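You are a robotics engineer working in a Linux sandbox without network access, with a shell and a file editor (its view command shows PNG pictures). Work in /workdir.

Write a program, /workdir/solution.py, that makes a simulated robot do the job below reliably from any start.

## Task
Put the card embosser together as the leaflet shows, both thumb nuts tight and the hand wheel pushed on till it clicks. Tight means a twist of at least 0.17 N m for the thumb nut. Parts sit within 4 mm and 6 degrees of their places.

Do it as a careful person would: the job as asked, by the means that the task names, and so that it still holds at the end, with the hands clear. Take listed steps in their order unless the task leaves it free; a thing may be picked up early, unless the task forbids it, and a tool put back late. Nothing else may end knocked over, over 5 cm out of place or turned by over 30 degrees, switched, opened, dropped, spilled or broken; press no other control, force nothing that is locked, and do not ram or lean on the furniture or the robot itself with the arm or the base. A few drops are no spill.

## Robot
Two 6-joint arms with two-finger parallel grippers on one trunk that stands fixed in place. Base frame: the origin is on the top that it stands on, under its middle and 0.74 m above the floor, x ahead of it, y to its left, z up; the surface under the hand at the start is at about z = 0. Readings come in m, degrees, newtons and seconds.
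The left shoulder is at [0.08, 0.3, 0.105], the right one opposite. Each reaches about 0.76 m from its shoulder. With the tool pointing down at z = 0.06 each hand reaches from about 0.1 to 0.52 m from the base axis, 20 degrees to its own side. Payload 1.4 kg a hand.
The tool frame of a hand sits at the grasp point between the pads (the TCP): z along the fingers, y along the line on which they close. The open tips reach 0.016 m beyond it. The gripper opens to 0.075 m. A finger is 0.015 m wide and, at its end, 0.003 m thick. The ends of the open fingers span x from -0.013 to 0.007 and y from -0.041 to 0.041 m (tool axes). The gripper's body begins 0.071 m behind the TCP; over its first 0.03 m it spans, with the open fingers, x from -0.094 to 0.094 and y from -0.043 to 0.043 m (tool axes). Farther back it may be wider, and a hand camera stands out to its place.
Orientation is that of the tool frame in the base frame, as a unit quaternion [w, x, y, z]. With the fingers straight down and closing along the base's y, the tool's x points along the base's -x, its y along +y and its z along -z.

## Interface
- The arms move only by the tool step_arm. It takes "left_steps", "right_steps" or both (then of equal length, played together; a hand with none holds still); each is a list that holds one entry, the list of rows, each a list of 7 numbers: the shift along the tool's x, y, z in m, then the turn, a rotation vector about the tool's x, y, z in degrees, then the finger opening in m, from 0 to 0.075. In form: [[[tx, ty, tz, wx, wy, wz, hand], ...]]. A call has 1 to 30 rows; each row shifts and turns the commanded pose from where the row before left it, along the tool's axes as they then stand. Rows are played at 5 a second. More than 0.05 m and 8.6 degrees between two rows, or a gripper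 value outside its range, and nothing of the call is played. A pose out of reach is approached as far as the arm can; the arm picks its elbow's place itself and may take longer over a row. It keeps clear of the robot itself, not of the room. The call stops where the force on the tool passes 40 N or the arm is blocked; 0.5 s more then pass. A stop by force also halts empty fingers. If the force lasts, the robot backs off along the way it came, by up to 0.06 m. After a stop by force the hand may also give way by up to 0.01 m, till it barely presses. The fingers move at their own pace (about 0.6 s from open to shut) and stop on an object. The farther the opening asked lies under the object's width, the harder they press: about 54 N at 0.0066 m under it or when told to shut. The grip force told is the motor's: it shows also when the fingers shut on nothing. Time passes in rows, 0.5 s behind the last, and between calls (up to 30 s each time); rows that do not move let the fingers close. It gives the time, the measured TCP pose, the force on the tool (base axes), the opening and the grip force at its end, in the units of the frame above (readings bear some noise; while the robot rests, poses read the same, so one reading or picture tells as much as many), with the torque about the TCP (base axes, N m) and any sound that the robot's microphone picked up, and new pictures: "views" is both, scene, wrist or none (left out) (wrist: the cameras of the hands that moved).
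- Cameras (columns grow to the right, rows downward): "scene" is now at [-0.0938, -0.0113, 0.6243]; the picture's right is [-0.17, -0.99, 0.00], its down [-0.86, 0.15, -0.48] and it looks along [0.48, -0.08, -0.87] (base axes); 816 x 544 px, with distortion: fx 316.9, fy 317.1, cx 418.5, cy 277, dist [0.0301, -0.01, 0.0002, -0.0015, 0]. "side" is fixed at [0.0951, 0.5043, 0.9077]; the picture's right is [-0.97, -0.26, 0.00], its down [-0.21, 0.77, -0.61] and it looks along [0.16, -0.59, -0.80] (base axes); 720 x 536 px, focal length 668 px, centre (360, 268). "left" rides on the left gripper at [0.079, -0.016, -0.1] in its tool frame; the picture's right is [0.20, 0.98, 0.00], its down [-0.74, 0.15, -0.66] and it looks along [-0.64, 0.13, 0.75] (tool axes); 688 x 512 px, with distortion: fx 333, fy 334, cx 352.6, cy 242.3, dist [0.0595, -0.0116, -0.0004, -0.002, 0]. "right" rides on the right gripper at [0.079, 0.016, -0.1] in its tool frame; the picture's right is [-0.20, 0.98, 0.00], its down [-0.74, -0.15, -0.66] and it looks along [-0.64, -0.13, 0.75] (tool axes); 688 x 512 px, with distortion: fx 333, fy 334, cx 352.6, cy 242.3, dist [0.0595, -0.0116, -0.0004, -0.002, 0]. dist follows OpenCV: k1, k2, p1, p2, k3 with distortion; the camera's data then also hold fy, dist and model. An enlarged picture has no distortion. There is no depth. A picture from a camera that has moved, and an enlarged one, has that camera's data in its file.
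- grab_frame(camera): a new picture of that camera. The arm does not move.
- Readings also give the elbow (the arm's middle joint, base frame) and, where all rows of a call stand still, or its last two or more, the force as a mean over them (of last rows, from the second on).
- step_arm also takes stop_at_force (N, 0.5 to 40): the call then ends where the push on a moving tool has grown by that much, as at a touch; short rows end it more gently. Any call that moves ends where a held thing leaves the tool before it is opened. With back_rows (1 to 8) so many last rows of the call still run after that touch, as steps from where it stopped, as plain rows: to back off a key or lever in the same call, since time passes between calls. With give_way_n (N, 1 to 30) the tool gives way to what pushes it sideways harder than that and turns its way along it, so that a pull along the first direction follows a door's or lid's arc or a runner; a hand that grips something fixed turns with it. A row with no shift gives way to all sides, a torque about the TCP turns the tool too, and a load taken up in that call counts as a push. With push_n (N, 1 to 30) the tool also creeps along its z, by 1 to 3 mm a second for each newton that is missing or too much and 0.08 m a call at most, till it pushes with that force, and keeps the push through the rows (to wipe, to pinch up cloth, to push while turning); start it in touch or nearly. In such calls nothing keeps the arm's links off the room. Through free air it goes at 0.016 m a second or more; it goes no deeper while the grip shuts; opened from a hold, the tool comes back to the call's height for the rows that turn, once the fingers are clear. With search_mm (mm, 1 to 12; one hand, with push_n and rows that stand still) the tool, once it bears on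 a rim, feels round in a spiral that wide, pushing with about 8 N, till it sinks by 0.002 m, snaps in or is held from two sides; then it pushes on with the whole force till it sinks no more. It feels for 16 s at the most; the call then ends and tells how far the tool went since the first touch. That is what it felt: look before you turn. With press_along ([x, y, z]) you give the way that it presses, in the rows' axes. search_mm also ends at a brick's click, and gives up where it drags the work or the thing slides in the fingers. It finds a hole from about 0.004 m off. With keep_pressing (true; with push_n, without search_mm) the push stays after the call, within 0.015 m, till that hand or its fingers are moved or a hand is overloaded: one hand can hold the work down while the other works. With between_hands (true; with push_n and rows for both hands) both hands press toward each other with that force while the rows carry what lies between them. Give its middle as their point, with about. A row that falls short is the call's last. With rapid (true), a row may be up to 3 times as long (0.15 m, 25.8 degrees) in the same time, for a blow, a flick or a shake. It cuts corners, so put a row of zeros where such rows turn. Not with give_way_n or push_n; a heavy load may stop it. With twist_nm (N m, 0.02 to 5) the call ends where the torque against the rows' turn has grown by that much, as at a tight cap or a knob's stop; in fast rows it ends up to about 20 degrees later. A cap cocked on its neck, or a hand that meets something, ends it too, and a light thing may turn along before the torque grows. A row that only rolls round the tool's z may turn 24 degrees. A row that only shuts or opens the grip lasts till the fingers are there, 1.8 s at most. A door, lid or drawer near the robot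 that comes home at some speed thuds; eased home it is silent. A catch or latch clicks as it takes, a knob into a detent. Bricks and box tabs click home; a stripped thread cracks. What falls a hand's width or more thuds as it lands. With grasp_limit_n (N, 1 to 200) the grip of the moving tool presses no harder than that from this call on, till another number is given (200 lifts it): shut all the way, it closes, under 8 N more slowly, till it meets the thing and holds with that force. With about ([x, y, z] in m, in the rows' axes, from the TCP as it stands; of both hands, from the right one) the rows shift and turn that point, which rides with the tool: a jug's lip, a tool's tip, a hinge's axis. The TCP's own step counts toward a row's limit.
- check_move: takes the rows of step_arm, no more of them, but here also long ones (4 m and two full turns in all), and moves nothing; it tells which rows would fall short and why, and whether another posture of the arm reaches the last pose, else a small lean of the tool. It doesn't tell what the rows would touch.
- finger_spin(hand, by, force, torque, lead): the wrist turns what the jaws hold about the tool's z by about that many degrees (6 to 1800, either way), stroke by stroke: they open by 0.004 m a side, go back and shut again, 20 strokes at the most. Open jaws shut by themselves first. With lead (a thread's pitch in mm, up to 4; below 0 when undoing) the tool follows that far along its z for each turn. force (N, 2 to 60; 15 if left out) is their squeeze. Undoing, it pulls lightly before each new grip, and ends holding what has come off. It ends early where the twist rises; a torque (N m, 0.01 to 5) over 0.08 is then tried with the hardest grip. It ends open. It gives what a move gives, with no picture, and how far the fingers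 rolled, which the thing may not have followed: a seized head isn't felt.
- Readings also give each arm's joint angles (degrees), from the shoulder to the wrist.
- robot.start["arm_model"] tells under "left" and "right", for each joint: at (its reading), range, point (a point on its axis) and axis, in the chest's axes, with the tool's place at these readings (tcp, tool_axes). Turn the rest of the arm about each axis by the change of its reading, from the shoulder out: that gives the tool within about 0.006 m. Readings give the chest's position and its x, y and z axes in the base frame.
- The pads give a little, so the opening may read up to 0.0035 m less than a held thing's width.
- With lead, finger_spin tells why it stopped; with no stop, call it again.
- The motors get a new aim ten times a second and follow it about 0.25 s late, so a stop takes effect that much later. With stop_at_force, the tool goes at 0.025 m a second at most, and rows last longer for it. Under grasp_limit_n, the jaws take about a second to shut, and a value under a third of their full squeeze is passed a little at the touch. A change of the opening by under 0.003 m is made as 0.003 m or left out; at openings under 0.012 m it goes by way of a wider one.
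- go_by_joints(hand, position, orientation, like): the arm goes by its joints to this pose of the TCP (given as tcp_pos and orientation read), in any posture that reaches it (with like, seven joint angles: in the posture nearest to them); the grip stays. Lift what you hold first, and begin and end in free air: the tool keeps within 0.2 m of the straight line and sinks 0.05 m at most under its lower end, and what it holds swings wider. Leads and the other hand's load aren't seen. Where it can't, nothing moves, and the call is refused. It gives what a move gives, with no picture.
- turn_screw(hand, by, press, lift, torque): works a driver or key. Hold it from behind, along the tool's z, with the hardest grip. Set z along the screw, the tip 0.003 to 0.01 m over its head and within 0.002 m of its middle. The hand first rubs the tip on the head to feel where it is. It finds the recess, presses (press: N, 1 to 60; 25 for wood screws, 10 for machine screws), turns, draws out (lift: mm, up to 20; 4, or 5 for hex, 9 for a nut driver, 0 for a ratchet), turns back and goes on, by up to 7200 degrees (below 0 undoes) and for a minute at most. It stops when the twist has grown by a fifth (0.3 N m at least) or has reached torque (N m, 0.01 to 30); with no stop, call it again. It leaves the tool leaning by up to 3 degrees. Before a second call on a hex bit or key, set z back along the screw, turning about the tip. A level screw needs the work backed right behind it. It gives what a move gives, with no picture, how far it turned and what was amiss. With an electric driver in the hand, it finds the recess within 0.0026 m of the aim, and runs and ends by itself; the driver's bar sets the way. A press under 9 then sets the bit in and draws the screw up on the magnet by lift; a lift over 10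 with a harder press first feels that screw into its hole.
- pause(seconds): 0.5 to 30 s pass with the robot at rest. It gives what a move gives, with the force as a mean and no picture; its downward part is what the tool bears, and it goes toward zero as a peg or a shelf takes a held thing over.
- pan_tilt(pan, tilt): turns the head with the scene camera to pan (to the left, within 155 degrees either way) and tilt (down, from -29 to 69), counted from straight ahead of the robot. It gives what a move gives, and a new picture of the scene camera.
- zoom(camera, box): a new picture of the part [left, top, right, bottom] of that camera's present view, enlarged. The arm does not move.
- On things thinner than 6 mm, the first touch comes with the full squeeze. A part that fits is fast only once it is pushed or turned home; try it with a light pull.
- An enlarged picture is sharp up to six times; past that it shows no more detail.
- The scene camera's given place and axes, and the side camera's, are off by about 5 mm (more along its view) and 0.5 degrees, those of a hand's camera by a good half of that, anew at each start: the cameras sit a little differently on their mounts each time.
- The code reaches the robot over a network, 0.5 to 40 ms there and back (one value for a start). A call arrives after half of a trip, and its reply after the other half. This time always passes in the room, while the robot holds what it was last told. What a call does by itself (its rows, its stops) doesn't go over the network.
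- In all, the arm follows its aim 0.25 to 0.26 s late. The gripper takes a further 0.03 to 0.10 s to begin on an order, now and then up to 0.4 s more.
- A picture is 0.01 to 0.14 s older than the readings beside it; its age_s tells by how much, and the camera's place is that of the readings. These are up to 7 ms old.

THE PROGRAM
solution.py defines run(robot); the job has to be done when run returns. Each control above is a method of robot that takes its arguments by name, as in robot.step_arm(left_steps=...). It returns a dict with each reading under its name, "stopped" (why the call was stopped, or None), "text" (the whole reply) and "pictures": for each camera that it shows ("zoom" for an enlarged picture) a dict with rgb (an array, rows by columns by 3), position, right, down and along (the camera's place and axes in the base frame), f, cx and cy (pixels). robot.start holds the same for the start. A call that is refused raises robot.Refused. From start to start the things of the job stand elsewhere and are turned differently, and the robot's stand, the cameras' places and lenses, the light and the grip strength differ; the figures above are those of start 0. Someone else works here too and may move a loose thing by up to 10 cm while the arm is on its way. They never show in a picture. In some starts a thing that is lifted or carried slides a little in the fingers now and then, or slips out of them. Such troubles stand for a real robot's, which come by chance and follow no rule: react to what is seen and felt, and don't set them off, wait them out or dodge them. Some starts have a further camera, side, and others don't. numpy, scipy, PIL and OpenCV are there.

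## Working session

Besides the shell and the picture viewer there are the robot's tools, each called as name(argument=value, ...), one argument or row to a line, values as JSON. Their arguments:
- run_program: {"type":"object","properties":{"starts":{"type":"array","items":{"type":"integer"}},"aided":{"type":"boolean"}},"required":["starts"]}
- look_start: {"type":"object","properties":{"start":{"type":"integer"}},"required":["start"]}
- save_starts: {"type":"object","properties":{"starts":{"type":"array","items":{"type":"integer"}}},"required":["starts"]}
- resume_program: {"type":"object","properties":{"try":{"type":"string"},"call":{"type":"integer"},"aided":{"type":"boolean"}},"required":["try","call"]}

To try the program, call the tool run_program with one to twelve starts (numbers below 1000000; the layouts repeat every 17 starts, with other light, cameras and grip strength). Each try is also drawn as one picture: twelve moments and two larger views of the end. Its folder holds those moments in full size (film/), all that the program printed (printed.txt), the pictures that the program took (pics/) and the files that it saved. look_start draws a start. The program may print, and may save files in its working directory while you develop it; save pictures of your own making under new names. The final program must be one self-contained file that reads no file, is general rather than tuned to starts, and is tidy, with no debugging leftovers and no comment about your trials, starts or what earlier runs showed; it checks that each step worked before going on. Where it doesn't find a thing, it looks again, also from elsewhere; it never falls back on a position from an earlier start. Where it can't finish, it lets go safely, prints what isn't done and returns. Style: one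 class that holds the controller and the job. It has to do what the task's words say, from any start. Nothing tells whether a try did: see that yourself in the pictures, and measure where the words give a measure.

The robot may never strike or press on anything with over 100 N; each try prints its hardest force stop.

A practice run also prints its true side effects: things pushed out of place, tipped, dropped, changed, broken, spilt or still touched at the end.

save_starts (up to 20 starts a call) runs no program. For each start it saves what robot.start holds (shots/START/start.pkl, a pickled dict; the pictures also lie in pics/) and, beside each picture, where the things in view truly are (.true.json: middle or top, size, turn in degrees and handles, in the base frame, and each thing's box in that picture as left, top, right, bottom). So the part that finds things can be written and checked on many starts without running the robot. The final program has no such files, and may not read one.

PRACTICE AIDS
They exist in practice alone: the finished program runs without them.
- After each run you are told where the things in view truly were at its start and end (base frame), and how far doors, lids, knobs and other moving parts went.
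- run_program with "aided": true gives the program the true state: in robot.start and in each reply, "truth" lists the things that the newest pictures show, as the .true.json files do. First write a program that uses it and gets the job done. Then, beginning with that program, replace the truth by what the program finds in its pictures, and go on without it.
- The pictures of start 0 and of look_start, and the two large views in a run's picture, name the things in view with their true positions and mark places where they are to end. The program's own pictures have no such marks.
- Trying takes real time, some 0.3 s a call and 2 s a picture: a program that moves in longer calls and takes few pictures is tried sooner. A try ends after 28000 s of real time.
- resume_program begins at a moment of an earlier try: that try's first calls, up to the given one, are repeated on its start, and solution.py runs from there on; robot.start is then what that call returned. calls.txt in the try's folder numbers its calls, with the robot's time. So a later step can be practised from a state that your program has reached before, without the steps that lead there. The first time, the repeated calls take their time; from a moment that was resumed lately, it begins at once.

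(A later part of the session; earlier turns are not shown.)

```bash
cd /workdir && sed -n 1,520p src/c_job.py
```

```text
class Assembly:
    """Controls the robot and does the job. LookupError tells that the held part is gone from
    the fingers, RuntimeError that a step can't be done."""

    def __init__(self, robot):
        self.robot, self.reply = robot, robot.start
        self.arm = arm_of(robot.start, 'right')
        self.frame = thing('frame', frame_pieces())
        self.parts = [thing(kind, part_pieces(kind), seat) for kind, seat in STEPS]
        self.room = shape(room_pieces(), 200)
        self.columns = shape([lathe((49, 0), (49, 260), at=self.arm.points[1][:2] / MM, n=12),
                              lathe((55, 0), (55, 600), n=12)], 20)
        self.bulges = [shape([lathe((93, 0), (93, 1))], 30), shape([lathe((38, 0), (38, 62), n=16)], 20),
                       shape([box(70, 110, -5, 37, -128, -94)], 10)]
        self.built, self.site = self.frame, None
        self.hands, self.white, self.held, self.clicked = {}, None, None, False
        self.attempt, self.mishaps = None, []

    # ------------------------------------------------------------ moving

    def readings(self):
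        """The joint readings, sharpened by the finer reading of the TCP."""
        rounded = np.array(self.reply[self.arm.hand + '_joint angles'])[JOINTS] * DEG
        tool, jacobian = chain(self.arm, rounded)
        lever = jacobian[:3]
        miss = self.reply[self.arm.hand + '_tcp_pos'] - tool[:3, 3]
        return rounded + lever.T @ np.linalg.solve(lever @ lever.T + 0.02 * np.eye(3), miss)

    def tool(self):
        return tool_at(self.arm, self.readings())

    def play(self, path, extra=0.0, **options):
        """Sends the joints along a path of wanted readings, with extra angles on top.
        False if the torque or the arm's reach has ended it early."""
        arm = self.arm
        rows = []
        for command in np.clip(np.array(path) + extra - arm.sag, arm.limits[0] + DEG, arm.limits[1] - DEG):
            aim = chain(arm, command)[0]
            whole = difference(aim, arm.aim)
            for left in range(int(max(norm(whole[:3]) / 0.048, norm(whole[3:]) / DEG / 8.4)) + 1, 0, -1):
                step = inverse(arm.aim) @ moved(arm.aim, difference(aim, arm.aim) / left)
                row = np.r_[step[:3, 3].round(4), (rotation_vector(step) / DEG).round(2)]
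                arm.aim = arm.aim @ pose(rotation(row[3:] * DEG), row[:3])
                rows.append([*row.tolist(), float(arm.opening)])
        arm.goal = path[-1]
        for first in range(0, len(rows), 30):
            self.reply = self.robot.step_arm(**{arm.hand + '_steps': [rows[first:first + 30]]}, **options)
            text, stopped = self.reply['text'], self.reply['stopped']
            self.clicked |= 'snap' in text or 'click' in text
            bumped = 'leant on' in text or (stopped and 'left the tool' not in text and 'twist_nm' not in options)
            cut_short = bumped or stopped or 'as far as the arm can' in text
            lost = self.held and ('left the tool' in text or not self.holding(self.held))
            if cut_short or lost:
                arm.goal = self.readings()
            if cut_short:
                arm.aim, arm.adrift = chain(arm, arm.goal)[0], True
            if lost:
                raise LookupError(f'the {self.held.kind} has left the fingers')
            if bumped:
                raise RuntimeError('the arm has run into something')
            if cut_short:
                return False
        return True

    def moor(self):
        """Sets the commanded pose anew, by a move of the joints, if a stop has left it unknown."""
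        arm = self.arm
        if arm.adrift:
            aim = chain(arm, arm.goal)[0]
            try:
                self.reply = self.robot.go_by_joints(
                    hand=arm.hand, position=aim[:3, 3].tolist(), like=np.insert(arm.goal / DEG, 2, 0).tolist(),
                    orientation=np.roll(Rotation.from_matrix(aim[:3, :3]).as_quat(), 1).tolist())
            except self.robot.Refused as refusal:
                print('  moor refused',refusal)#DEV
                return
            print('  moored',(self.readings()-arm.goal)/DEG)#DEV
            arm.aim, arm.sag, arm.adrift = aim, np.zeros(6), False

    def follow(self, path, extra=0.0, **options):
        """Plays a path, leading each moving joint by what friction holds it back."""
        path = np.array(path)
        speed = np.diff(np.vstack([self.arm.goal, path]), axis=0)
        total = np.abs(speed).sum(0)
        lead = friction(path) * 0.85 * np.sign(speed) * np.minimum(total / (0.6 * DEG), 1)
        return self.play(path, lead + extra, **options)

    def glide(self, target, stride=0.008):
        """Moves the tool along a straight line."""
        start = tool_at(self.arm, self.arm.goal)
        step = difference(target, start)
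        count = int(max(norm(step[:3]) / stride, norm(step[3:]) / DEG / 4)) + 1
        path = [readings_for(self.arm, moved(start, step * (i + 1) / count)) for i in range(count)]
        if min(slack(self.arm, readings) for readings in path) < -1.5:
            raise RuntimeError('the way is out of reach')
        self.follow(path)

    def shake(self, goal, extra=0.0):
        """Shakes the joints out of their friction, ever more gently, so that they rest on goal."""
        swings = np.repeat(np.linspace(1.3, 0.55, 14) * (-1) ** np.arange(14), 2)
        self.play([goal] * 30, extra + np.outer(np.r_[swings, 0, 0], SHAKE * friction(goal)))

    def settle(self, goal=None):
        """Brings the free arm to rest on goal, and learns how it sags there."""
        goal = self.arm.goal if goal is None else goal
        self.moor()
        self.shake(goal)
        self.arm.sag = np.clip(self.arm.sag + 0.7 * (self.readings() - goal), -1.5 * DEG, 1.5 * DEG)

    def set_fingers(self, opening, limit=200):
        self.arm.opening = min(opening, OPEN)
        rows = [[0.0] * 6 + [self.arm.opening]] * 2
        self.reply = self.robot.step_arm(**{self.arm.hand + '_steps': [rows]}, grasp_limit_n=limit)

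    def at_height(self, tool, height):
        """Readings for the tool at a height, drawn outward as far as the elbow and the camera need."""
        outward = unit((tool[:3, 3] - self.arm.points[0]) * (1, 1, 0))
        options = []
        for way in range(0, 80, 8):
            readings = raised(self.arm, shift(outward * way) @ tool, height)
            if readings is not None:
                options.append((self.room_gap(readings, self.arm.opening) - 0.1 * way * MM, way, readings))
                if options[-1][0] > -0.1 * way * MM or options[-1][0] < options[0][0]:
                    break
        return max(options)[2] if options else None

    def ladder(self, readings, height, stride=0.02):
        """Readings from these up to a height."""
        tool = tool_at(self.arm, readings)
        heights = np.linspace(tool[2, 3], height, int((height - tool[2, 3]) / stride + 0.9) + 1)[1:]
        return [readings] + [self.at_height(tool, z) for z in heights]

    def rise(self, millimetres):
        path = self.ladder(self.arm.goal, tool_at(self.arm, self.arm.goal)[2, 3] + millimetres * MM, 0.008)
        self.follow([readings for readings in path if readings is not None])

    def travel(self, target):
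        """Takes the tool to the readings target, over whatever stands in between."""
        arm = self.arm
        if target is None:
            raise RuntimeError('the way is out of reach')
        self.moor()

        def gaps(path):
            return np.min([(self.clearance(step, arm.opening), self.room_gap(step, arm.opening)) for step in path], 0)

        need = np.minimum((0.018, 0.006), gaps([arm.goal, target]) - 0.002)
        low = max(tool_at(arm, end)[2, 3] for end in (arm.goal, target))
        best = Record(margin=-np.inf, stops=None)
        for height in np.arange(low, max(low, 0.26) + 0.01, 0.02):
            up, down = self.ladder(arm.goal, height), self.ladder(target, height)
            if any(readings is None for readings in up + down):
                continue
            over = between(arm, up[-1], down[-1])
            if len(over) <= 3 or min(self.lowest(readings) for readings in over) > 0.07:
                gap = gaps(over)
                if (gap > np.minimum(need, 0) - 0.002).all() and (gap - need).min() > best.margin:
                    best = Record(margin=(gap - need).min(), stops=up + down[::-1])
                if best.margin > 0:
                    break
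        if best.stops is None:
            raise RuntimeError('there is no clear way')
        self.follow([step for a, b in zip(best.stops, best.stops[1:]) for step in between(arm, a, b)])

    def hover(self, tool, millimetres=0):
        self.travel(self.at_height(tool, tool[2, 3] + millimetres * MM))

    # ------------------------------------------------------------ room to move

    def hand(self, opening):
        key = round(opening / MM)
        if key not in self.hands:
            self.hands[key] = shape(hand_pieces(key * MM), 3)
        return self.hands[key]

    def standing(self, *without):
        """The models and poses of the things whose places are known."""
        return [(item.coarse, item.pose) for item in [self.frame] + self.parts
                if item.pose is not None and all(item is not other for other in (self.held, *without))]

    def landmarks(self):
        return [part for part in self.parts if part.kind in LANDMARKS and part.fitted is not None]

    def carried(self, tool, opening):
        load = [(self.held.coarse, tool @ self.held.grip)] if self.held else []
        return [(self.hand(opening), tool)] + load

    def lowest(self, readings):
        movers = self.carried(tool_at(self.arm, readings), self.arm.opening)
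        return min(apply(at, model.probes)[:, 2].min() for model, at in movers)

    def clearance(self, readings, opening, loaded=True, without=None):
        """The gap that the hand and its load leave to the frame and the parts."""
        return least_gap(self.carried(tool_at(self.arm, readings), opening)[:1 + loaded], self.standing(without))

    def room_gap(self, readings, opening, loaded=True):
        """The gap that the arm and its load leave to the room and to the robot's columns."""
        gap = least_gap(self.carried(chain(self.arm, readings)[0], opening)[:1 + loaded], [(self.columns, np.eye(4))])
        if self.site is None:
            return gap
        tool = tool_at(self.arm, readings)
        movers = self.carried(tool, opening)[:1 + loaded]
        movers += zip(self.bulges, [*elbow_and_motor(self.arm, readings), tool])
        return min(gap, least_gap(movers, [(self.room, self.site)]))

    def ease(self, tools, opening, without=None):
        """How comfortably the empty hand takes these poses, in degrees or mm to spare.
        Poses like those that have led to trouble count less."""
        if apply(tools[0], self.hand(opening).probes)[:, 2].min() < -0.004:
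            return -99.0
        postures = [readings_for(self.arm, tool) for tool in tools]
        least = min(4.0, *[slack(self.arm, readings) for readings in postures])
        for readings in postures:
            if least > -8:
                least = min(least, self.room_gap(readings, opening, False) / MM / 2,
                            self.clearance(readings, opening, False, without) / MM)
        return least - 1.2 * sum(near(tools[0], failed, 15, 9) for failed in self.mishaps)

    # ------------------------------------------------------------ seeing

    def look(self, points=None):
        """A picture from the wrist camera, enlarged to take in the points."""
        lens = self.arm.lens
        middle, half = lens.size / 2, lens.size / 2
        lens.eye = self.tool() @ self.arm.mount
        if points is not None:
            pixels = np.clip(project(lens, np.array(points)), 0, lens.size)
            half = half * np.clip((np.ptp(pixels, axis=0) / lens.size).max() * 1.1, 0.25, 1)
            middle = np.clip((pixels.min(0) + pixels.max(0)) / 2, half, lens.size - half)
        corners = np.r_[middle - half, middle + half].round().astype(int).tolist()
        shot = self.robot.zoom(camera=self.arm.hand, box=corners)['pictures']['zoom']
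        return picture(shot, lens.eye, self.white)

    def around(self, item, margin):
        """Points that span a thing and a margin in mm round it."""
        at = item.pose if item is not self.held else self.tool() @ item.grip
        return (apply(at, item.coarse.probes)[:, None] + STAR * margin * MM).reshape(-1, 3)

    def blockers(self, item):
        """What may hide a thing from the camera."""
        hand = self.carried(self.tool(), self.reply[self.arm.hand + '_opening'])
        own = [self.frame, *self.landmarks()] if item is self.built else [item]
        return hand[:1 if item is self.held else 2] + self.standing(*own)

    def measure(self, pic, item, at, firmness, reach=12, across=Z, expected=None):
        """Fits a thing that should lie within reach mm of a pose. None if it isn't there."""
        blockers = self.blockers(item)
        pixels = reach * MM * pic.f / norm(apply(at, item.model.middle) - pic.eye[:3, 3])
        colour = item.kind if item.kind != 'frame' else None
        guess = slide(pic, colour, item.model, at, pixels, blockers, 2 if pixels < 50 else 4, across).pose
        starts = [at, guess] + [guess @ shift(0, y, 0) for y in (-4, 4) if item.kind.endswith('roller')]
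        starts += [expected @ shift(0, 0, z) for z in (-8, -4, 4, 8) if expected is not None]
        spin = np.r_[0, 0, 0, at[:3, :3] @ item.spin]
        terms = firmness + 1e7 * np.outer(spin, spin), blockers, at if expected is None else expected
        best = max((fit(pic, item.model, start, *terms) for start in starts), key=lambda found: found.evidence)
        best = refit(pic, item.model, best, *terms)
        best.colour = colour_share(pic, item.kind, item.model, best.pose, blockers)
        tinted = best.colour > (0.25 if best.match > 0.75 else 0.5)
        return best if best.match > 0.6 and (tinted or not colour or item is self.held) else None

    def check_ends(self, pic, part):
        """Turns a part's pose round if the mark of its left end has shown more at the other one."""
        if part.kind in MARKS and part.pose is not None:
            mark, turned = shape(MARKS[part.kind], 0.5), part.pose @ turn(Z, 180)
            blockers = self.blockers(part) + [(part.coarse, part.pose) for _ in mark.solids]
            facing = abs(unit(apply(inverse(part.pose), pic.eye[:3, 3]))[1])
            plainness = np.clip(3 * (facing - 0.25), 0, 1) if part.kind == 'hand wheel' else 1
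            for side, at in ((1, part.pose), (-1, turned)):
                found = fit(pic, mark, at, belief(1, 0.1), blockers, widths=(2.5, 1.5, 1))
                part.votes += side * plainness * found.share * (found.match - 0.45)
            print('  votes %.2f'%part.votes)#DEV
            if part.votes < -0.03:
                part.pose, part.votes = turned, -part.votes

    def search(self, pic, item, attitudes, step=0.04, spots=None):
        """Looks for a thing round some spots, or all over the picture's part of the work area."""
        blockers = self.blockers(item)
        colour = cv2.integral(painted(pic, item.kind))
        guesses = []
        for x, y in spots or product(np.arange(0.12, 0.56, step), np.arange(-0.48, 0.2, step)):
            spot = apply(pose(place=(x, y, 0)) @ attitudes[0], item.model.middle)
            pixel, scale = project(pic, spot), pic.f / norm(spot - pic.eye[:3, 3])
            (left, top), (right, bottom) = np.clip(
                [pixel - step * scale, pixel + step * scale], 0, pic.size).astype(int)
            area = colour[bottom, right] - colour[top, right] - colour[bottom, left] + colour[top, left]
            if in_picture(pic, pixel) and area > (0.01 * scale) ** 2:
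                reach, level = 16 * np.ceil(0.65 * step * scale / 16), 2 if small(item) and not spots else 4
                guesses += [slide(pic, item.kind, item.coarse, pose(place=(x, y, 0)) @ attitude, reach,
                                  blockers[:1], level) for attitude in attitudes]
        guesses.sort(key=lambda guess: -guess.score * min(guess.share + 0.3, 1))
        likely = (guess for guess in guesses if guess.share > 0.4 and self.vacant(pic, item, guess.pose))
        firmness = belief(10, 10) if spots else belief((10, 10, 4), (2, 2, 8))
        fits = [self.measure(pic, item, guess.pose, firmness, 4) for guess in islice(likely, 16 if spots else 8)]
        fits = [found for found in fits if found and min(found.match, found.colour) > 0.7 and found.share > 0.45
                and self.vacant(pic, item, found.pose)]
        return max(fits, key=lambda found: found.evidence, default=None)

    def vacant(self, pic, item, at):
        """Whether a thing could lie there: in the room, not within another, and not just in front
        of another of its colour, which would then be what the picture shows."""
        if self.frame.pose is None:
            return True
        x, y, _ = apply(inverse(self.site) @ at, item.model.middle)
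        behind = apply(at, item.model.inside)
        behind += unit(behind - pic.eye[:3, 3]) * 0.025
        return (x < 0.16 and y > -0.435 and least_gap([(item.coarse, at)], self.standing(item), 0) > -0.0035
                and all(hidden(pic, behind, other.coarse, other.pose).mean() < 0.5 for other in self.parts
                        if other is not item and other.pose is not None and COLOURS[other.kind] == COLOURS[item.kind]))

    def view_of(self, point, yaw, height=0.17):
        """Readings from which the camera has the point well in view."""
        hinge = unit(np.cross(point - self.arm.points[0], Z))
        sight = self.arm.mount[:3, :3] @ (0, -0.36, 1)
        for lean in range(0, 60, 3):
            axes = (turn(hinge, lean) @ turn(Z, yaw) @ turn(Y, 180))[:3, :3]
            eye, way = axes @ self.arm.mount[:3, 3], axes @ sight
            tool = pose(axes, point - eye - way * (point[2] - eye[2] - height) / way[2])
            readings = readings_for(self.arm, tool)
            if slack(self.arm, readings) > 0 and min(self.clearance(readings, self.arm.opening),
                                                     self.room_gap(readings, self.arm.opening)) > 0.008:
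                return readings
        return None

    def see_frame(self, pic, reach=10, firmness=belief(3, 0.7)):
        """Brings the frame's pose, and that of the parts in it, up to date."""
        found = self.measure(pic, self.built, self.frame.pose, firmness, reach, pic.eye[:3, 2], self.site)
        if found:
            self.frame.pose = found.pose
            for part in self.parts:
                if part.fitted is not None:
                    part.pose = found.pose @ part.fitted
        return found

    def view_frame(self):
        self.arm.opening = 0.0
        self.travel(self.view_of(apply(self.site, np.array([-25, 0, 45]) * MM), -40, 0.16))

    def take_landmark(self, part):
        """Measures a fitted part well, so that it can stand in for the frame where that is hidden."""
        self.view_frame()
        pic = self.look()
        for _ in range(3):
            self.built = thing('frame', frame_pieces() + [
                placed(piece, other.fitted) for other in self.landmarks() for piece in part_pieces(other.kind)])
            self.see_frame(pic)
            found = self.measure(pic, part, part.pose, belief((2, 2, 0.02), (0.01, 0.01, 2), self.frame.pose), 3)
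            print('  landmark',self.robot.n,found and ('%.2f'%found.match,fmt(inverse(self.seated(part))@found.pose)),fmt(self.frame.pose))#DEV
            if found:
                part.fitted = inverse(self.frame.pose) @ found.pose

    def see_stud(self, nut):
        """Finds just where the nut's stud stands, since the bridge plate has play on it."""
        stud = shape([lathe((3, 0.5), (3, 10.5), (2, 11.5), n=16)], 0.4)
        pic = self.look(apply(self.seated(nut), STAR * 0.04))
        self.see_frame(pic)
        at = self.frame.pose @ nut.seat
        found = fit(pic, stud, at, belief((1, 1, 0.02), 0.01, at), self.blockers(self.frame), widths=(3, 2, 1.5, 1))
        print('  stud',self.robot.n,'%.2f %.2f'%(found.match,found.share),fmt(inverse(at)@found.pose))#DEV
        pic.items.append((stud,found.pose,True,self.blockers(self.frame)))#DEV
        if found.match > 0.6 and near(found.pose, at, 2, 1):
            nut.seat = inverse(self.frame.pose) @ found.pose

    # ------------------------------------------------------------ getting to know the place

    def park_left_arm(self):
        """Takes the idle hand up and aside, out of the right arm's way."""
        w, x, y, z = self.reply['left_orientation']
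        step = Rotation.from_quat([x, y, z, w]).inv().apply([-0.012, 0.02, 0.008])
        self.reply = self.robot.step_arm(left_steps=[[[*step.tolist(), 0, 0, 0, OPEN]] * 5])

    def align_camera(self, pic):
        """Finds how the camera really sits, from where the fingers show."""
        outline, tool = finger_outline(self.reply[self.arm.hand + '_opening']), self.tool()
        guess = slide(pic, None, outline, tool, 24, across=pic.eye[:3, 2])
        found = fit(pic, outline, guess.pose, belief(5, 0.15), expected=tool)
        return inverse(found.pose) @ pic.eye if found.match > 0.85 else None

    def find_frame(self):
        for point, yaw in (((0.33, -0.04, 0.03), -60), ((0.36, -0.08, 0.03), 10), ((0.33, 0.06, 0.03), 40),
                           ((0.33, -0.2, 0.03), -60)):
            self.travel(self.view_of(np.array(point), yaw, 0.2))
            pic = self.look()
            self.white = pic.white
            found = self.search(pic, self.frame, [turn(Z, angle) for angle in (0, -7, 7, -14, 14)], 0.05)
            if found:
                self.frame.pose = self.site = found.pose
                return
        raise RuntimeError("the frame isn't to be seen")

    def calibrate(self):
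        """Views the frame, which stands level on the table, from several sides, and works out
        the camera's mount and the errors of the joint readings from that."""
        arm, views, mounts = self.arm, [], []
        for x, y, yaw, height in ((30, -20, -55, 0.17), (30, 50, 0, 0.2), (-30, 20, 100, 0.17), (-50, -50, 50, 0.17),
                                  (-10, -60, -10, 0.17)):
            target = self.view_of(apply(self.frame.pose, np.array([x, y, 40]) * MM), yaw, height)
            if target is None:
                continue
            self.travel(target)
            pic = self.look()
            mounts.append(self.align_camera(pic))
            if self.see_frame(pic, 25, belief(15, 5)):
                views.append((self.readings(), inverse(self.frame.pose) @ pic.eye))
        mounts = [difference(mount, arm.mount) for mount in mounts if mount is not None]
        if len(views) < 2 or not mounts:
            raise RuntimeError("the camera can't be calibrated")
        arm.mount = moved(arm.mount, np.median(mounts, axis=0))
        start = pose(place=self.frame.pose[:3, 3] * (1, 1, 0))

        def misses(x):
            frame = moved(start, np.r_[x[6:9], 0, 0, x[9]])
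            errors = [difference(frame @ eye, chain(arm, readings + x[:6])[0] @ arm.mount) for readings, eye in views]
            return np.r_[(errors / np.repeat([1.2 * MM, 0.3 * DEG], 3)).ravel(),
                         x[:6] / (np.array([1, 1, 1, 1.5, 2, 3]) * DEG), x[8] / MM]

        x = least_squares(misses, np.zeros(10), x_scale=0.01).x
        print((misses(x)[:-7].reshape(-1,6)*np.repeat([1.2,.3],3)).round(1))#DEV
        arm.offset = x[:6]
        self.frame.pose = self.site = moved(start, np.r_[x[6:9], 0, 0, x[9]])

    def survey(self, wanted, any_way=False):
        """Looks over the work area, view by view, until the wanted parts are found."""
        self.set_fingers(0.0)
        for x, y, yaw in ((-30, -180, -75), (-50, -290, -75), (60, -230, -20), (-110, -250, -60),
                          (-20, -230, 60), (-90, -60, -50), (0, 80, 50), (70, -60, 20)):
            target = self.view_of(apply(self.site, np.array([x, y, 15]) * MM), yaw)
            if target is None:
                continue
            self.travel(target)
            pic = self.look()
            for part in sorted(self.parts, key=lambda part: -part.model.radius):
                if part.pose is None:
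                    found = self.search(pic, part, attitudes_of(part, any_way))
                    part.pose, part.votes = found and levelled(part, found.pose), 0.0
                    self.check_ends(pic, part)
                    if found and any_way:
                        self.see_lying(part, 20, 8, doubt=True)
            if all(part.pose is not None for part in wanted):
                return

    # ------------------------------------------------------------ choosing a grip

    def seated(self, part, back=0.0, twin=None):
        """The part's pose at its seat, or back mm before it."""
        twin = part.twin if twin is None else twin
        return self.frame.pose @ shift(KINDS[part.kind].way * back) @ part.seat @ twin

    @staticmethod
    def easiest(options, ease_with):
        """The easiest of some options, of which the first are preferred, as (ease, option)."""
        best = (-99.0, None)
        for index, option in enumerate(options):
            cost = min(0.1 * index, 1.2)
            if best[0] < 3.5 - cost:
                best = max(best, (ease_with(option) - cost, option), key=lambda pair: pair[0])
        return best

    def ease_at(self, part, tool):
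        """How easily the hand comes down on a lying part, leaning no more than keeps it in view."""
        if tool[2, 2] > -np.cos(53 * DEG):
            return -99.0
        return self.ease([shift(0, 0, up) @ tool for up in (0, 14, 30)], KINDS[part.kind].spread[0], part)

    def ease_set_down(self, part, spot, lie, grip):
        """How easily the part is stood on a spot, in a way of lying or near enough to fall into it."""
        steady, others = KINDS[part.kind].steady, self.standing(part) + [(self.columns, np.eye(4))]
        attitudes = [resting(part, lie @ turn(grip[:3, 1], short)) for short in sorted({0, steady, -steady}, key=abs)]

        def ease_with(at):
            ease = self.ease_at(part, at @ grip)
            return ease if ease > -8 and least_gap([(part.coarse, at)], others) > 0.012 else -99.0

        return self.easiest([spot @ turn(Z, yaw) @ attitude for attitude in attitudes
                             for yaw in sorted(range(-180, 180, 30), key=abs)], ease_with)

    def ease_seated(self, part, grip):
        kind = KINDS[part.kind]

        def ease_with(twin):
            tools = [self.seated(part, back, twin) @ grip for back in (kind.entry + 12, kind.short, kind.entry / 2)]
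            ease = self.ease(tools, kind.spread[1], part)
            if part.kind != 'hand wheel' or ease < -20:
                return ease
            goal, seat = readings_for(self.arm, tools[1]), self.seated(part)
            return min(ease, slack(self.arm, goal + bend(self.arm, goal, seat[:3, 3], -seat[:3, 1] * PUSH)) + 2)

        return self.easiest(kind.twins, ease_with)

    def choose_grip(self, part, at, ease_there, spare=()):
        """The grip that suits both the part lying at a pose and the place where it goes."""
        kind, best = KINDS[part.kind], Record(score=-99.0, ease=-99.0)
        for grip in [*kind.grips, *spare]:
            if best.score >= 3.5 - grip.cost:
                break
            ease, twin = self.easiest(kind.twins, lambda twin: self.ease_at(part, at @ twin @ grip.tool))
            if ease > -8 and ease - grip.cost > best.score:
                onward, there = ease_there(grip.tool)
                if min(ease, onward) - grip.cost > best.score:
                    best = Record(score=min(ease, onward) - grip.cost, ease=min(ease, onward), tool=grip.tool,
                                  twin=twin, there=there)
        return best

    # ------------------------------------------------------------ taking a part

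    def see_lying(self, part, margin, reach, doubt=False):
        """Measures a part where it should lie. In doubt, all other ways of lying are tried too."""
        pic, firmness = self.look(self.around(part, margin)), belief((8, 8, 3), (1, 1, 8))
        found = self.measure(pic, part, levelled(part, part.pose), firmness, reach)
        if doubt or not found or found.match < 0.75:
            other = self.search(pic, part, attitudes_of(part, True), 0.025, [apply(part.pose, part.model.middle)[:2]])
            other = other and self.measure(pic, part, levelled(part, likest(part, other.pose, part.pose)), firmness, 3)
            if other and (not found or other.evidence > 1.25 * found.evidence):
                found, part.votes = other, part.votes * near(other.pose, part.pose, 30, 40)
        part.pose = found and found.pose
        self.check_ends(pic, part)
        return found

    def see_grip(self, pic):
```

```bash
cd /workdir && sed -n 520,1100p src/c_job.py
```

```text
    def see_grip(self, pic):
        """Finds how the held part lies in the fingers now."""
        part, tool = self.held, self.tool()
        firmness = belief((5, 1.5, 5), (3, 10, 3), tool)
        if part.gauged is not None:
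            firmness = belief((3, 3, 0.02), 0.2, pic.eye)
        for swing in (0, 12, -12, 25, -25):
            at = tool @ turn(Y, swing, np.array([0, 0, 0.008])) @ part.grip
            found = self.measure(pic, part, at, firmness, 10, pic.eye[:3, 2])
            if found and found.match > 0.7:
                part.grip = inverse(tool) @ found.pose
                return found
        return None

    def holding(self, part):
        width = KINDS[part.kind].width
        return width - 0.005 < self.reply[self.arm.hand + '_opening'] < width + 0.003

    def take(self, part, plan):
        """Grips the part as planned. False if it doesn't lie where it was seen."""
        kind = KINDS[part.kind]
        part.pose = planned = part.pose @ plan.twin
        self.attempt = part.pose @ plan.tool
        self.arm.opening = kind.spread[0]
        self.hover(self.attempt, 50)
        if not self.see_lying(part, 25, 15, doubt=part.lay is not None):
            return False
        ease = self.ease([part.pose @ plan.tool], kind.spread[0], part)
        if not near(part.pose, planned, 12, 6) or ease < min(plan.ease, 2) - 1.5:
            return False
        self.glide(shift(0, 0, 30) @ part.pose @ plan.tool)
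        self.glide(shift(0, 0, 3) @ part.pose @ plan.tool)
        for attempt in range(4):
            if not self.see_lying(part, 15, 8):
                self.rise(50)
                return False
            print('  grasp miss',fmt(inverse(part.pose @ plan.tool)@self.tool()))#DEV
            if not near(part.pose, planned, 20, 15):
                raise RuntimeError(f'the {part.kind} lies otherwise than it seemed')
            if near(part.pose @ plan.tool, self.tool(), 1.5 + 0.5 * attempt, 2 + 0.5 * attempt):
                break
            self.settle(readings_for(self.arm, part.pose @ plan.tool))
        else:
            raise RuntimeError(f"the fingers don't get to the {part.kind}")
        self.set_fingers(kind.width - 0.008)
        self.held, part.lay, part.grip = part, part.pose, inverse(self.tool()) @ part.pose
        self.arm.empty_sag = self.arm.sag.copy()
        print('  gripped',self.reply['right_opening'],self.reply['right_gripper_force'])#DEV
        if not self.holding(part):
            self.let_go(kind.spread[0], 50)
            raise RuntimeError(f"the {part.kind} isn't between the fingers")
        return True

    def let_go(self, opening, rise):
        part = self.held
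        part.pose, part.gauged, self.held = self.tool() @ part.grip, None, None
        self.arm.goal = self.readings()
        self.play([self.arm.goal])
        self.set_fingers(opening)
        self.arm.sag = self.arm.empty_sag
        self.rise(rise)

    # ------------------------------------------------------------ putting a part in

    def sunk(self, readings, millimetres):
        """The readings after the shoulder alone has lowered the tool: at the frame's
        height that is straight down, and friction holds the other joints still."""
        return readings - np.eye(6)[1] * millimetres * MM / chain(self.arm, readings)[1][2, 1]

    def see_both(self, part):
        """Measures the held part and the frame in one picture."""
        pic = self.look(self.around(part, 35) if part.kind.endswith('block') else None)
        if part.kind == 'thumb nut':
            self.see_frame(pic)
            pic = self.look(self.around(part, 20))
        if not self.see_grip(pic):
            raise RuntimeError(f"the {part.kind} isn't to be seen in the fingers")
        if part.kind != 'thumb nut':
            self.see_frame(pic)
        return pic

    def astray(self, part, at, back):
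        """How far, along the frame's axes, the part's leading points are off their way in."""
        probes = part.coarse.probes
        lead = probes @ part.twin[:3, :3].T @ KINDS[part.kind].way
        front = probes[lead < lead.min() + MM]
        off = (apply(at, front) - apply(self.seated(part, back), front)) @ self.frame.pose[:3, :3]
        return off[np.abs(off).argmax(0), range(3)]

    def advanced(self, part, readings, millimetres):
        """The readings after the held part has gone so far along its way in."""
        if part.kind != 'hand wheel':
            return self.sunk(readings, millimetres)
        step = pose(place=-self.frame.pose[:3, 1] * millimetres * MM)
        return readings_for(self.arm, step @ tool_at(self.arm, readings))

    def line_up(self, part, gap=5.0):
        """Brings the held part to rest gap mm before its way in."""
        kind = KINDS[part.kind]
        for attempt in range(10):
            touch = readings_for(self.arm, self.seated(part, kind.entry) @ inverse(part.grip))
            goal = self.advanced(part, touch, -gap)
            if attempt == 0:
                self.follow(between(self.arm, self.arm.goal, goal, 0.008))
            self.settle(goal)
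            self.see_both(part)
            height = self.before_seat(part) - kind.entry
            meeting = tool_at(self.arm, self.advanced(part, self.readings(), height)) @ part.grip
            off = self.astray(part, meeting, kind.entry)
            print('  line up',self.robot.n,'height %.1f'%height,'off',off/MM,'joints',(self.readings()-goal)/DEG,'grip',fmt(part.grip))#DEV
            if (np.abs(off) < kind.play * (1 + attempt / 10)).all():
                break
        return height

    def before_seat(self, part):
        """How many mm the held part still has to go."""
        off = (self.tool() @ part.grip - self.seated(part))[:3, 3]
        return off @ self.frame.pose[:3, :3] @ KINDS[part.kind].way / MM

    def work_to(self, target, shake=1.0):
        """Takes the tool straight to a pose, shaking the joints so that the part finds its way."""
        start = tool_at(self.arm, self.arm.goal)
        step = difference(target, start)
        count = 2 * int(norm(step[:3]) / 0.008) + 4
        shares = np.minimum(np.arange(1, count + 5) / count, 1)
        path = np.repeat([readings_for(self.arm, moved(start, step * share)) for share in shares], 2, axis=0)
        swings = np.repeat(np.r_[[shake] * count, 0.9, 0.7, 0.5, 0] * (-1) ** np.arange(count + 4), 2)
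        self.play(path, np.outer(swings, SHAKE) * friction(path))

    def work_in(self, part, back, shake=1.0):
        self.work_to(self.seated(part, back) @ inverse(part.grip), shake)

    def sink(self, millimetres, far_enough=lambda: False):
        """Lowers the tool by the shoulder alone, ever more firmly, until it is far enough down."""
        goal = self.sunk(self.arm.goal, millimetres)
        for lead in (0.1, 0.7, 1.3):
            self.play([goal] * 3, np.eye(6)[1] * (friction(goal) + lead * DEG))
            if far_enough():
                return

    def press(self, wheel, back, force):
        """Presses the held wheel along the stub, back mm before its seat. Each joint is led by
        what the force bends it, so the soft wrist keeps the wheel square."""
        at = self.seated(wheel, back)
        goal = readings_for(self.arm, at @ inverse(wheel.grip))
        self.shake(goal, bend(self.arm, goal, at[:3, 3], -at[:3, 1] * force))

    def gauge(self, nut):
        """Sets the held nut's flat on the tip of the stud, to learn how far off the camera it is."""
        entry = KINDS[nut.kind].entry
        for _ in range(3):
            self.glide(self.seated(nut, entry + 6) @ inverse(nut.grip) @ shift(0, 7, 0))
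            self.settle()
            self.sink(11)
            eye = self.see_both(nut).eye[:3, 3]
            at = self.tool() @ nut.grip
            sight, rise = apply(at, nut.model.middle) - eye, entry - self.before_seat(nut)
            at = pose(place=sight / sight[2] * rise * MM) @ at
            aside = norm((inverse(self.seated(nut)) @ at)[:2, 3]) / MM
            print('  gauge %.1f aside %.1f'%(-rise,aside))#DEV
            if 4.5 < aside < 11 and abs(rise) < 6:
                nut.gauged = nut.grip = inverse(self.tool()) @ at
            self.rise(12)
            if nut.gauged is not None:
                return
        raise RuntimeError("the thumb nut doesn't meet its stud")

    def enter(self, part):
        """Lines the held part up and starts it on its way in. False if it stays out."""
        kind = KINDS[part.kind]
        if part.kind == 'thumb nut':
            part.gauged = None
            self.gauge(part)
        if part.kind == 'hand wheel':
            self.line_up(part, 3)
            self.press(part, kind.entry - 2, 1.2)
        else:
            self.sink(self.line_up(part, 5) + 7, lambda: self.before_seat(part) < kind.entry - 4)
            for shake in (1.2, 1.7):
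                if self.before_seat(part) > kind.entry - 4:
                    self.work_in(part, kind.entry - 10, shake)
                    print('  shaken',shake,'in %.1f'%(kind.entry-self.before_seat(part)))#DEV
        self.see_both(part)
        print('  seen in %.1f'%(kind.entry-self.before_seat(part)))#DEV
        return self.before_seat(part) < kind.entry - 3.3

    def lower_in(self, part):
        """Works the entered part down. False unless it gets far enough to be let go."""
        kind = KINDS[part.kind]
        self.work_in(part, kind.short or -4)
        print('  down %.1f'%self.before_seat(part),self.reply['right_contact_force'])#DEV
        pic = self.look()
        self.see_frame(pic)
        self.see_grip(pic)
        print('  seen down %.1f'%self.before_seat(part))#DEV
        return self.before_seat(part) < kind.entry - max(3.3, kind.entry / 2 - 2.5)

    def push_home(self, wheel):
        """Pushes the wheel on, ever harder, until it clicks, and lets go of it."""
        self.clicked = False
        for force in (3, 3, 12, 17, 21, 25, PUSH):
            self.press(wheel, max(self.before_seat(wheel) - 2, 1), force)
            print('  push',force,'%.1f'%self.before_seat(wheel),self.reply['right_contact_force'])#DEV
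            if self.clicked or self.arm.adrift:
                break
            self.see_frame(self.look())
        self.press(wheel, self.before_seat(wheel), 0)
        self.let_go(KINDS[wheel.kind].spread[1], 70)

    def draw_out(self, part):
        self.moor()
        self.glide(self.seated(part, KINDS[part.kind].entry + 8) @ inverse(part.grip))

    def insert(self, part):
        """Takes the held part to its seat and lets go of it there."""
        kind = KINDS[part.kind]
        self.rise(30)
        self.attempt = self.seated(part, kind.entry + 12) @ inverse(part.grip)
        self.hover(self.seated(part, kind.entry + kind.hover) @ inverse(part.grip))
        self.settle()
        self.see_both(part)
        if part.kind == 'thumb nut':
            self.see_stud(part)
        for _ in range(5):
            if self.enter(part):
                if part.kind == 'hand wheel':
                    return self.push_home(part)
                if self.lower_in(part):
                    return self.let_go(kind.spread[1], kind.entry + 25)
            self.draw_out(part)
        raise RuntimeError(f"the {part.kind} won't go in")

    def on_its_way(self, part, at):
        """How many mm a part at this pose has to go, or None if it isn't on its way in."""
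        kind = KINDS[part.kind]
        off = apply(inverse(self.frame.pose), at[:3, 3]) - part.seat[:3, 3]
        along = off @ kind.way
        if norm(off - along * kind.way) < 0.003 and -0.003 < along < (kind.entry - 2) * MM:
            return along / MM
        return None

    def inspect(self, part):
        """Finds where a part has got to that was let go in the frame, from up to three sides."""
        left, best, back = part.pose, None, 6 if part.kind == 'thumb nut' else 0
        for yaw in (None, -20, 60):
            part.pose = left
            if yaw is not None:
                self.arm.opening = OPEN
                self.travel(self.view_of(left[:3, 3], yaw))
            pic = self.look(self.around(part, 50))
            self.see_frame(pic)
            for at in (self.seated(part, back), left):
                found = self.measure(pic, part, at, belief(3, 3), 5)
                print('  placed',self.robot.n,found and ('%.2f %.2f'%(found.match,found.share),fmt(inverse(self.seated(part))@found.pose)))#DEV
                if found and near(found.pose, self.seated(part, back), 3, 4):
                    part.pose = found.pose
                    return self.check_ends(pic, part)
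                best = max(filter(None, (best, found)), key=lambda option: option.match, default=None)
        part.pose = best and best.pose

    def sits(self, part):
        return (part.pose is not None and near(part.pose, self.seated(part), 3, 4)
                and (self.clicked or part.kind != 'hand wheel'))

    def stroke_for(self, nut):
        """The tool's poses, from the seated nut, through the widest clockwise stroke."""
        x, y, _ = apply(inverse(self.frame.pose), self.arm.points[0]) - nut.seat[:3, 3]
        outward = np.arctan2(-y, -x) / DEG
        for half in (60, 45, 30, 20):
            for tilt in (10, 15, 20, 25):
                tools = [self.frame.pose @ nut.seat @ grasp(outward + yaw, tilt, (0, 0, 9.5), 3.5)
                         for yaw in np.arange(half, -half - 1, -5)]
                if self.ease([shift(0, 0, 7) @ tool for tool in tools[::2]], KINDS[nut.kind].spread[1], nut) > 1:
                    print('  stroke',half,tilt)#DEV
                    return [inverse(self.frame.pose @ nut.seat) @ tool for tool in tools]
        raise RuntimeError("the thumb nut can't be turned")

    def height_of(self, nut, guess):
        """Measures how many mm the nut stands above its seat. None if it isn't on its stud."""
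        pic = self.look(self.around(nut, 45))
        self.see_frame(pic)
        found = self.measure(pic, nut, self.seated(nut, guess), belief((0.3, 0.3, 3), 0.5), 3)
        return found and (inverse(self.seated(nut)) @ found.pose)[2, 3] / MM

    def twist(self, nut, path, force):
        """Grips the nut and turns it through a stroke, bearing down on it with a force.
        Gives the degrees turned and whether the torque has ended the stroke."""
        spread = KINDS[nut.kind].spread[1]
        self.set_fingers(0.0, 32)
        if not self.holding(nut):
            self.set_fingers(spread)
            nut.pose = None
            raise RuntimeError("the thumb nut isn't on its stud")
        start = self.tool()
        leads = [bend(self.arm, readings, nut.pose[:3, 3], -Z * force) for readings in path[1:-2]]
        stopped = not self.follow(path[1:], np.vstack([leads, np.zeros((2, 6))]), twist_nm=0.25)
        turned = -difference(self.tool(), start)[5] / DEG
        if force: print('  twisted',(start-tool_at(self.arm,path[0]))[:3,3]/MM,(self.tool()-tool_at(self.arm,path[-1]))[:3,3]/MM,self.reply['right_opening'])#DEV
        if stopped: print('  stopped after %.0f'%turned,self.reply['right_moment'])#DEV
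        self.set_fingers(spread)
        self.moor()
        return turned, stopped

    def tighten(self, nut, height):
        """Turns the nut down its stud, stroke by stroke, until it twice withstands the torque."""
        stroke, firm = self.stroke_for(nut), 0

        def path():
            return [readings_for(self.arm, self.seated(nut, height, np.eye(4)) @ tool) for tool in stroke]

        self.arm.opening = KINDS[nut.kind].spread[1]
        self.hover(tool_at(self.arm, path()[0]), 25)
        self.see_frame(self.look())
        self.follow(between(self.arm, self.arm.goal, path()[0], 0.008))
        for count in range(70):
            self.settle(path()[0])
            if count % 4 == 0:
                seen = self.height_of(nut, height)
                print('  stroke',count,'height %.1f'%height,seen)#DEV
                height = height if seen is None else seen
            turned, stopped = self.twist(nut, path(), 5 if count < 3 or height > 5.5 else 0)
            firm = (firm + 1 if turned < 25 else 1) if stopped else 0
            height = max(height - turned / 360, 0)
            nut.pose = self.seated(nut, height)
            if firm == 2:
                break
            self.follow(path()[:round(turned / 5)][::-2] + path()[:1])
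        seen = self.height_of(nut, 0)
        print('  final',seen)#DEV
        self.rise(30)
        nut.pose = None if seen is None else self.seated(nut, seen)
        if firm < 2:
            raise RuntimeError("the thumb nut doesn't get tight")

    def staging_for(self, part):
        """The best way to stand the part on the bare table: upright, to be gripped anew as its
        seat needs, or else as near to upright as one move gets it."""
        kind, best = KINDS[part.kind], Record(ease=-99.0)
        now = np.argmax([max(lie[2] @ (part.pose @ twin)[2] for twin in kind.twins) for lie in kind.lies])
        for lie, (x, y) in product(kind.lies[:now + 1], SPOTS):
            if best.ease > (0 if (x, y) == SPOTS[0] else 1.5):
                break
            spot = self.site @ shift(x, y, 0)
            plan = self.choose_grip(part, part.pose, lambda grip: self.ease_set_down(part, spot, lie, grip), kind.spare)
            if plan.ease > best.ease and now == 0:
                plan.ease = min(plan.ease, self.seating_for(part, part, plan.there).ease)
            best = max(best, plan, key=lambda option: option.ease)
        return best

    def seating_for(self, part, lying, at):
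        """The best grip that takes a thing, lying at a pose, to the part's seat."""
        return self.choose_grip(lying, at, lambda grip: self.ease_seated(part, grip))

    def put_down(self, part, spot):
        """Stands the held part on a spot."""
        self.rise(30)
        self.hover(spot @ inverse(part.grip), 25)
        self.see_grip(self.look(self.around(part, 25)))
        self.glide(shift(0, 0, 6) @ spot @ inverse(part.grip))
        self.settle()
        self.sink(8)
        self.let_go(KINDS[part.kind].spread[0], 40)
        self.see_lying(part, 25, 15, doubt=True)

    def plan_for(self, part):
        """The best grip for a part, for which a like part that lies better may stand in."""
        options = [(self.seating_for(part, other, other.pose), other) for other in self.parts
                   if other.kind == part.kind and other.fitted is None and other.pose is not None]
        plan, other = max(options, key=lambda option: option[0].score)
        part.pose, other.pose = other.pose, part.pose
        return plan

    def bring(self, part):
        """Moves a part from where it lies into the frame, or else to where it is easier to grip."""
        plan = self.plan_for(part)
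        print('  plan',part.kind,'ease %.1f'%plan.ease,plan.ease>-99 and fmt(plan.tool@turn(Y,180)),fmt(part.pose))#DEV
        staging = self.staging_for(part) if plan.ease < 1 else plan
        if staging is not plan: print('  stage','%.1f'%staging.ease,staging.ease>-99 and (fmt(part.pose@staging.twin@staging.tool@turn(Y,180)),fmt(staging.there),fmt(staging.there@staging.tool@turn(Y,180))))#DEV
        if staging.ease > max(plan.ease + 1, -1.5):
            if self.take(part, staging):
                self.put_down(part, staging.there)
        elif plan.ease < -1.5:
            part.pose = None
            raise RuntimeError(f'the {part.kind} is out of reach')
        elif self.take(part, plan):
            part.twin = plan.there
            self.insert(part)
            self.inspect(part)

    def push_again(self, wheel):
        """Grips the wheel where it is, on its stub, and pushes it on."""
        plan = self.seating_for(wheel, wheel, wheel.pose)
        wheel.pose, wheel.twin = self.seated(wheel, self.on_its_way(wheel, wheel.pose), np.eye(4)), plan.there
        plan.twin = wheel.twin
        if self.take(wheel, plan):
            self.push_home(wheel)
            self.inspect(wheel)

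    def fit_part(self, part):
        """One go at fitting a part, from wherever it lies."""
        def started(kind):
            return part.kind == kind and part.pose is not None and self.on_its_way(part, part.pose) is not None

        if part.pose is None:
            self.survey([part], any_way=True)
        if part.pose is None and part.lay is not None:
            part.pose = self.seated(part)
            self.inspect(part)
            if self.sits(part):
                return self.note_fitted(part)
        if part.pose is None:
            raise RuntimeError(f"the {part.kind} isn't to be found")
        if started('hand wheel'):
            self.push_again(part)
        elif not started('thumb nut'):
            self.bring(part)
        if started('thumb nut'):
            self.tighten(part, self.on_its_way(part, part.pose))
        if self.sits(part):
            self.note_fitted(part)

    def note_fitted(self, part):
        part.fitted, part.pose = inverse(self.frame.pose) @ self.seated(part), self.seated(part)
        if part.kind in LANDMARKS + ('thumb nut',):
            self.take_landmark(part if part.kind in LANDMARKS else self.parts[7])

    def free_hand(self):
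        """Frees the hand after trouble. A part that it still holds goes back to where it lay."""
        part = self.held
        self.moor()
        if part is None:
            self.rise(40)
        elif not self.holding(part):
            self.let_go(self.arm.opening, 40)
            part.pose = None
        elif self.on_its_way(part, self.tool() @ part.grip) is None:
            self.put_down(part, part.lay)
        elif part.kind == 'hand wheel':
            self.let_go(KINDS[part.kind].spread[1], 70)
        else:
            self.draw_out(part)
            self.put_down(part, part.lay)

    def set_down_here(self):
        """Lowers a held part straight down onto whatever is under it, and lets go."""
        if self.held:
            self.moor()
            tool, opening, path = tool_at(self.arm, self.arm.goal), self.arm.opening, [self.arm.goal]
            for height in np.arange(tool[2, 3], 0, -0.003):
                readings = raised(self.arm, tool, height)
                if readings is None or min(self.lowest(readings) - 0.002, self.clearance(readings, opening)) < 0:
                    break
                path.append(readings)
            self.follow(path)
            self.let_go(KINDS[self.held.kind].spread[1], 40)

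    def withdraw(self):
        """Takes the empty hand up and away from the embosser."""
        if self.site is not None:
            self.view_frame()
        self.rise(90)

    def manages(self, step, *arguments):
        """Does a step. False if it has run into trouble."""
        try:
            step(*arguments)
        except (LookupError, RuntimeError, self.robot.Refused) as trouble:
            if type(trouble) not in (LookupError,RuntimeError,self.robot.Refused): raise#DEV
            print(f'Trouble: {trouble}.')
            if self.attempt is not None and isinstance(trouble, RuntimeError):
                self.mishaps.append(self.attempt)
            return False
        finally:
            self.attempt = None
        return True

    def recover(self, part):
        """Empties the hand after a failed go, and has the part looked for anew unless it's in the frame."""
        if not self.manages(self.free_hand) and not self.manages(self.free_hand):
            self.set_down_here()
        if part.pose is not None and self.on_its_way(part, part.pose) is None:
            part.pose = None

    def prepare(self):
        if self.site is not None: return#DEV
        self.park_left_arm()
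        self.find_frame()
        self.calibrate()
        self.survey(self.parts)

    def assemble(self):
        self.prepare()
        for part in self.parts:
            for _ in range(GOES):
                if part.fitted is None:
                    self.mark(part.kind)#DEV
                    if not self.manages(self.fit_part, part):
                        self.recover(part)
            if part.fitted is None:
                raise RuntimeError(f"the {part.kind} can't be fitted")

    def run(self):
        if not self.manages(self.assemble):
            self.manages(self.set_down_here)
        self.manages(self.withdraw)
        left = [part.kind for part in self.parts if part.fitted is None]
        print(f"Not fitted: {', '.join(left)}." if left else 'The embosser is together.')


def run(robot):
    Assembly(robot).run()
```

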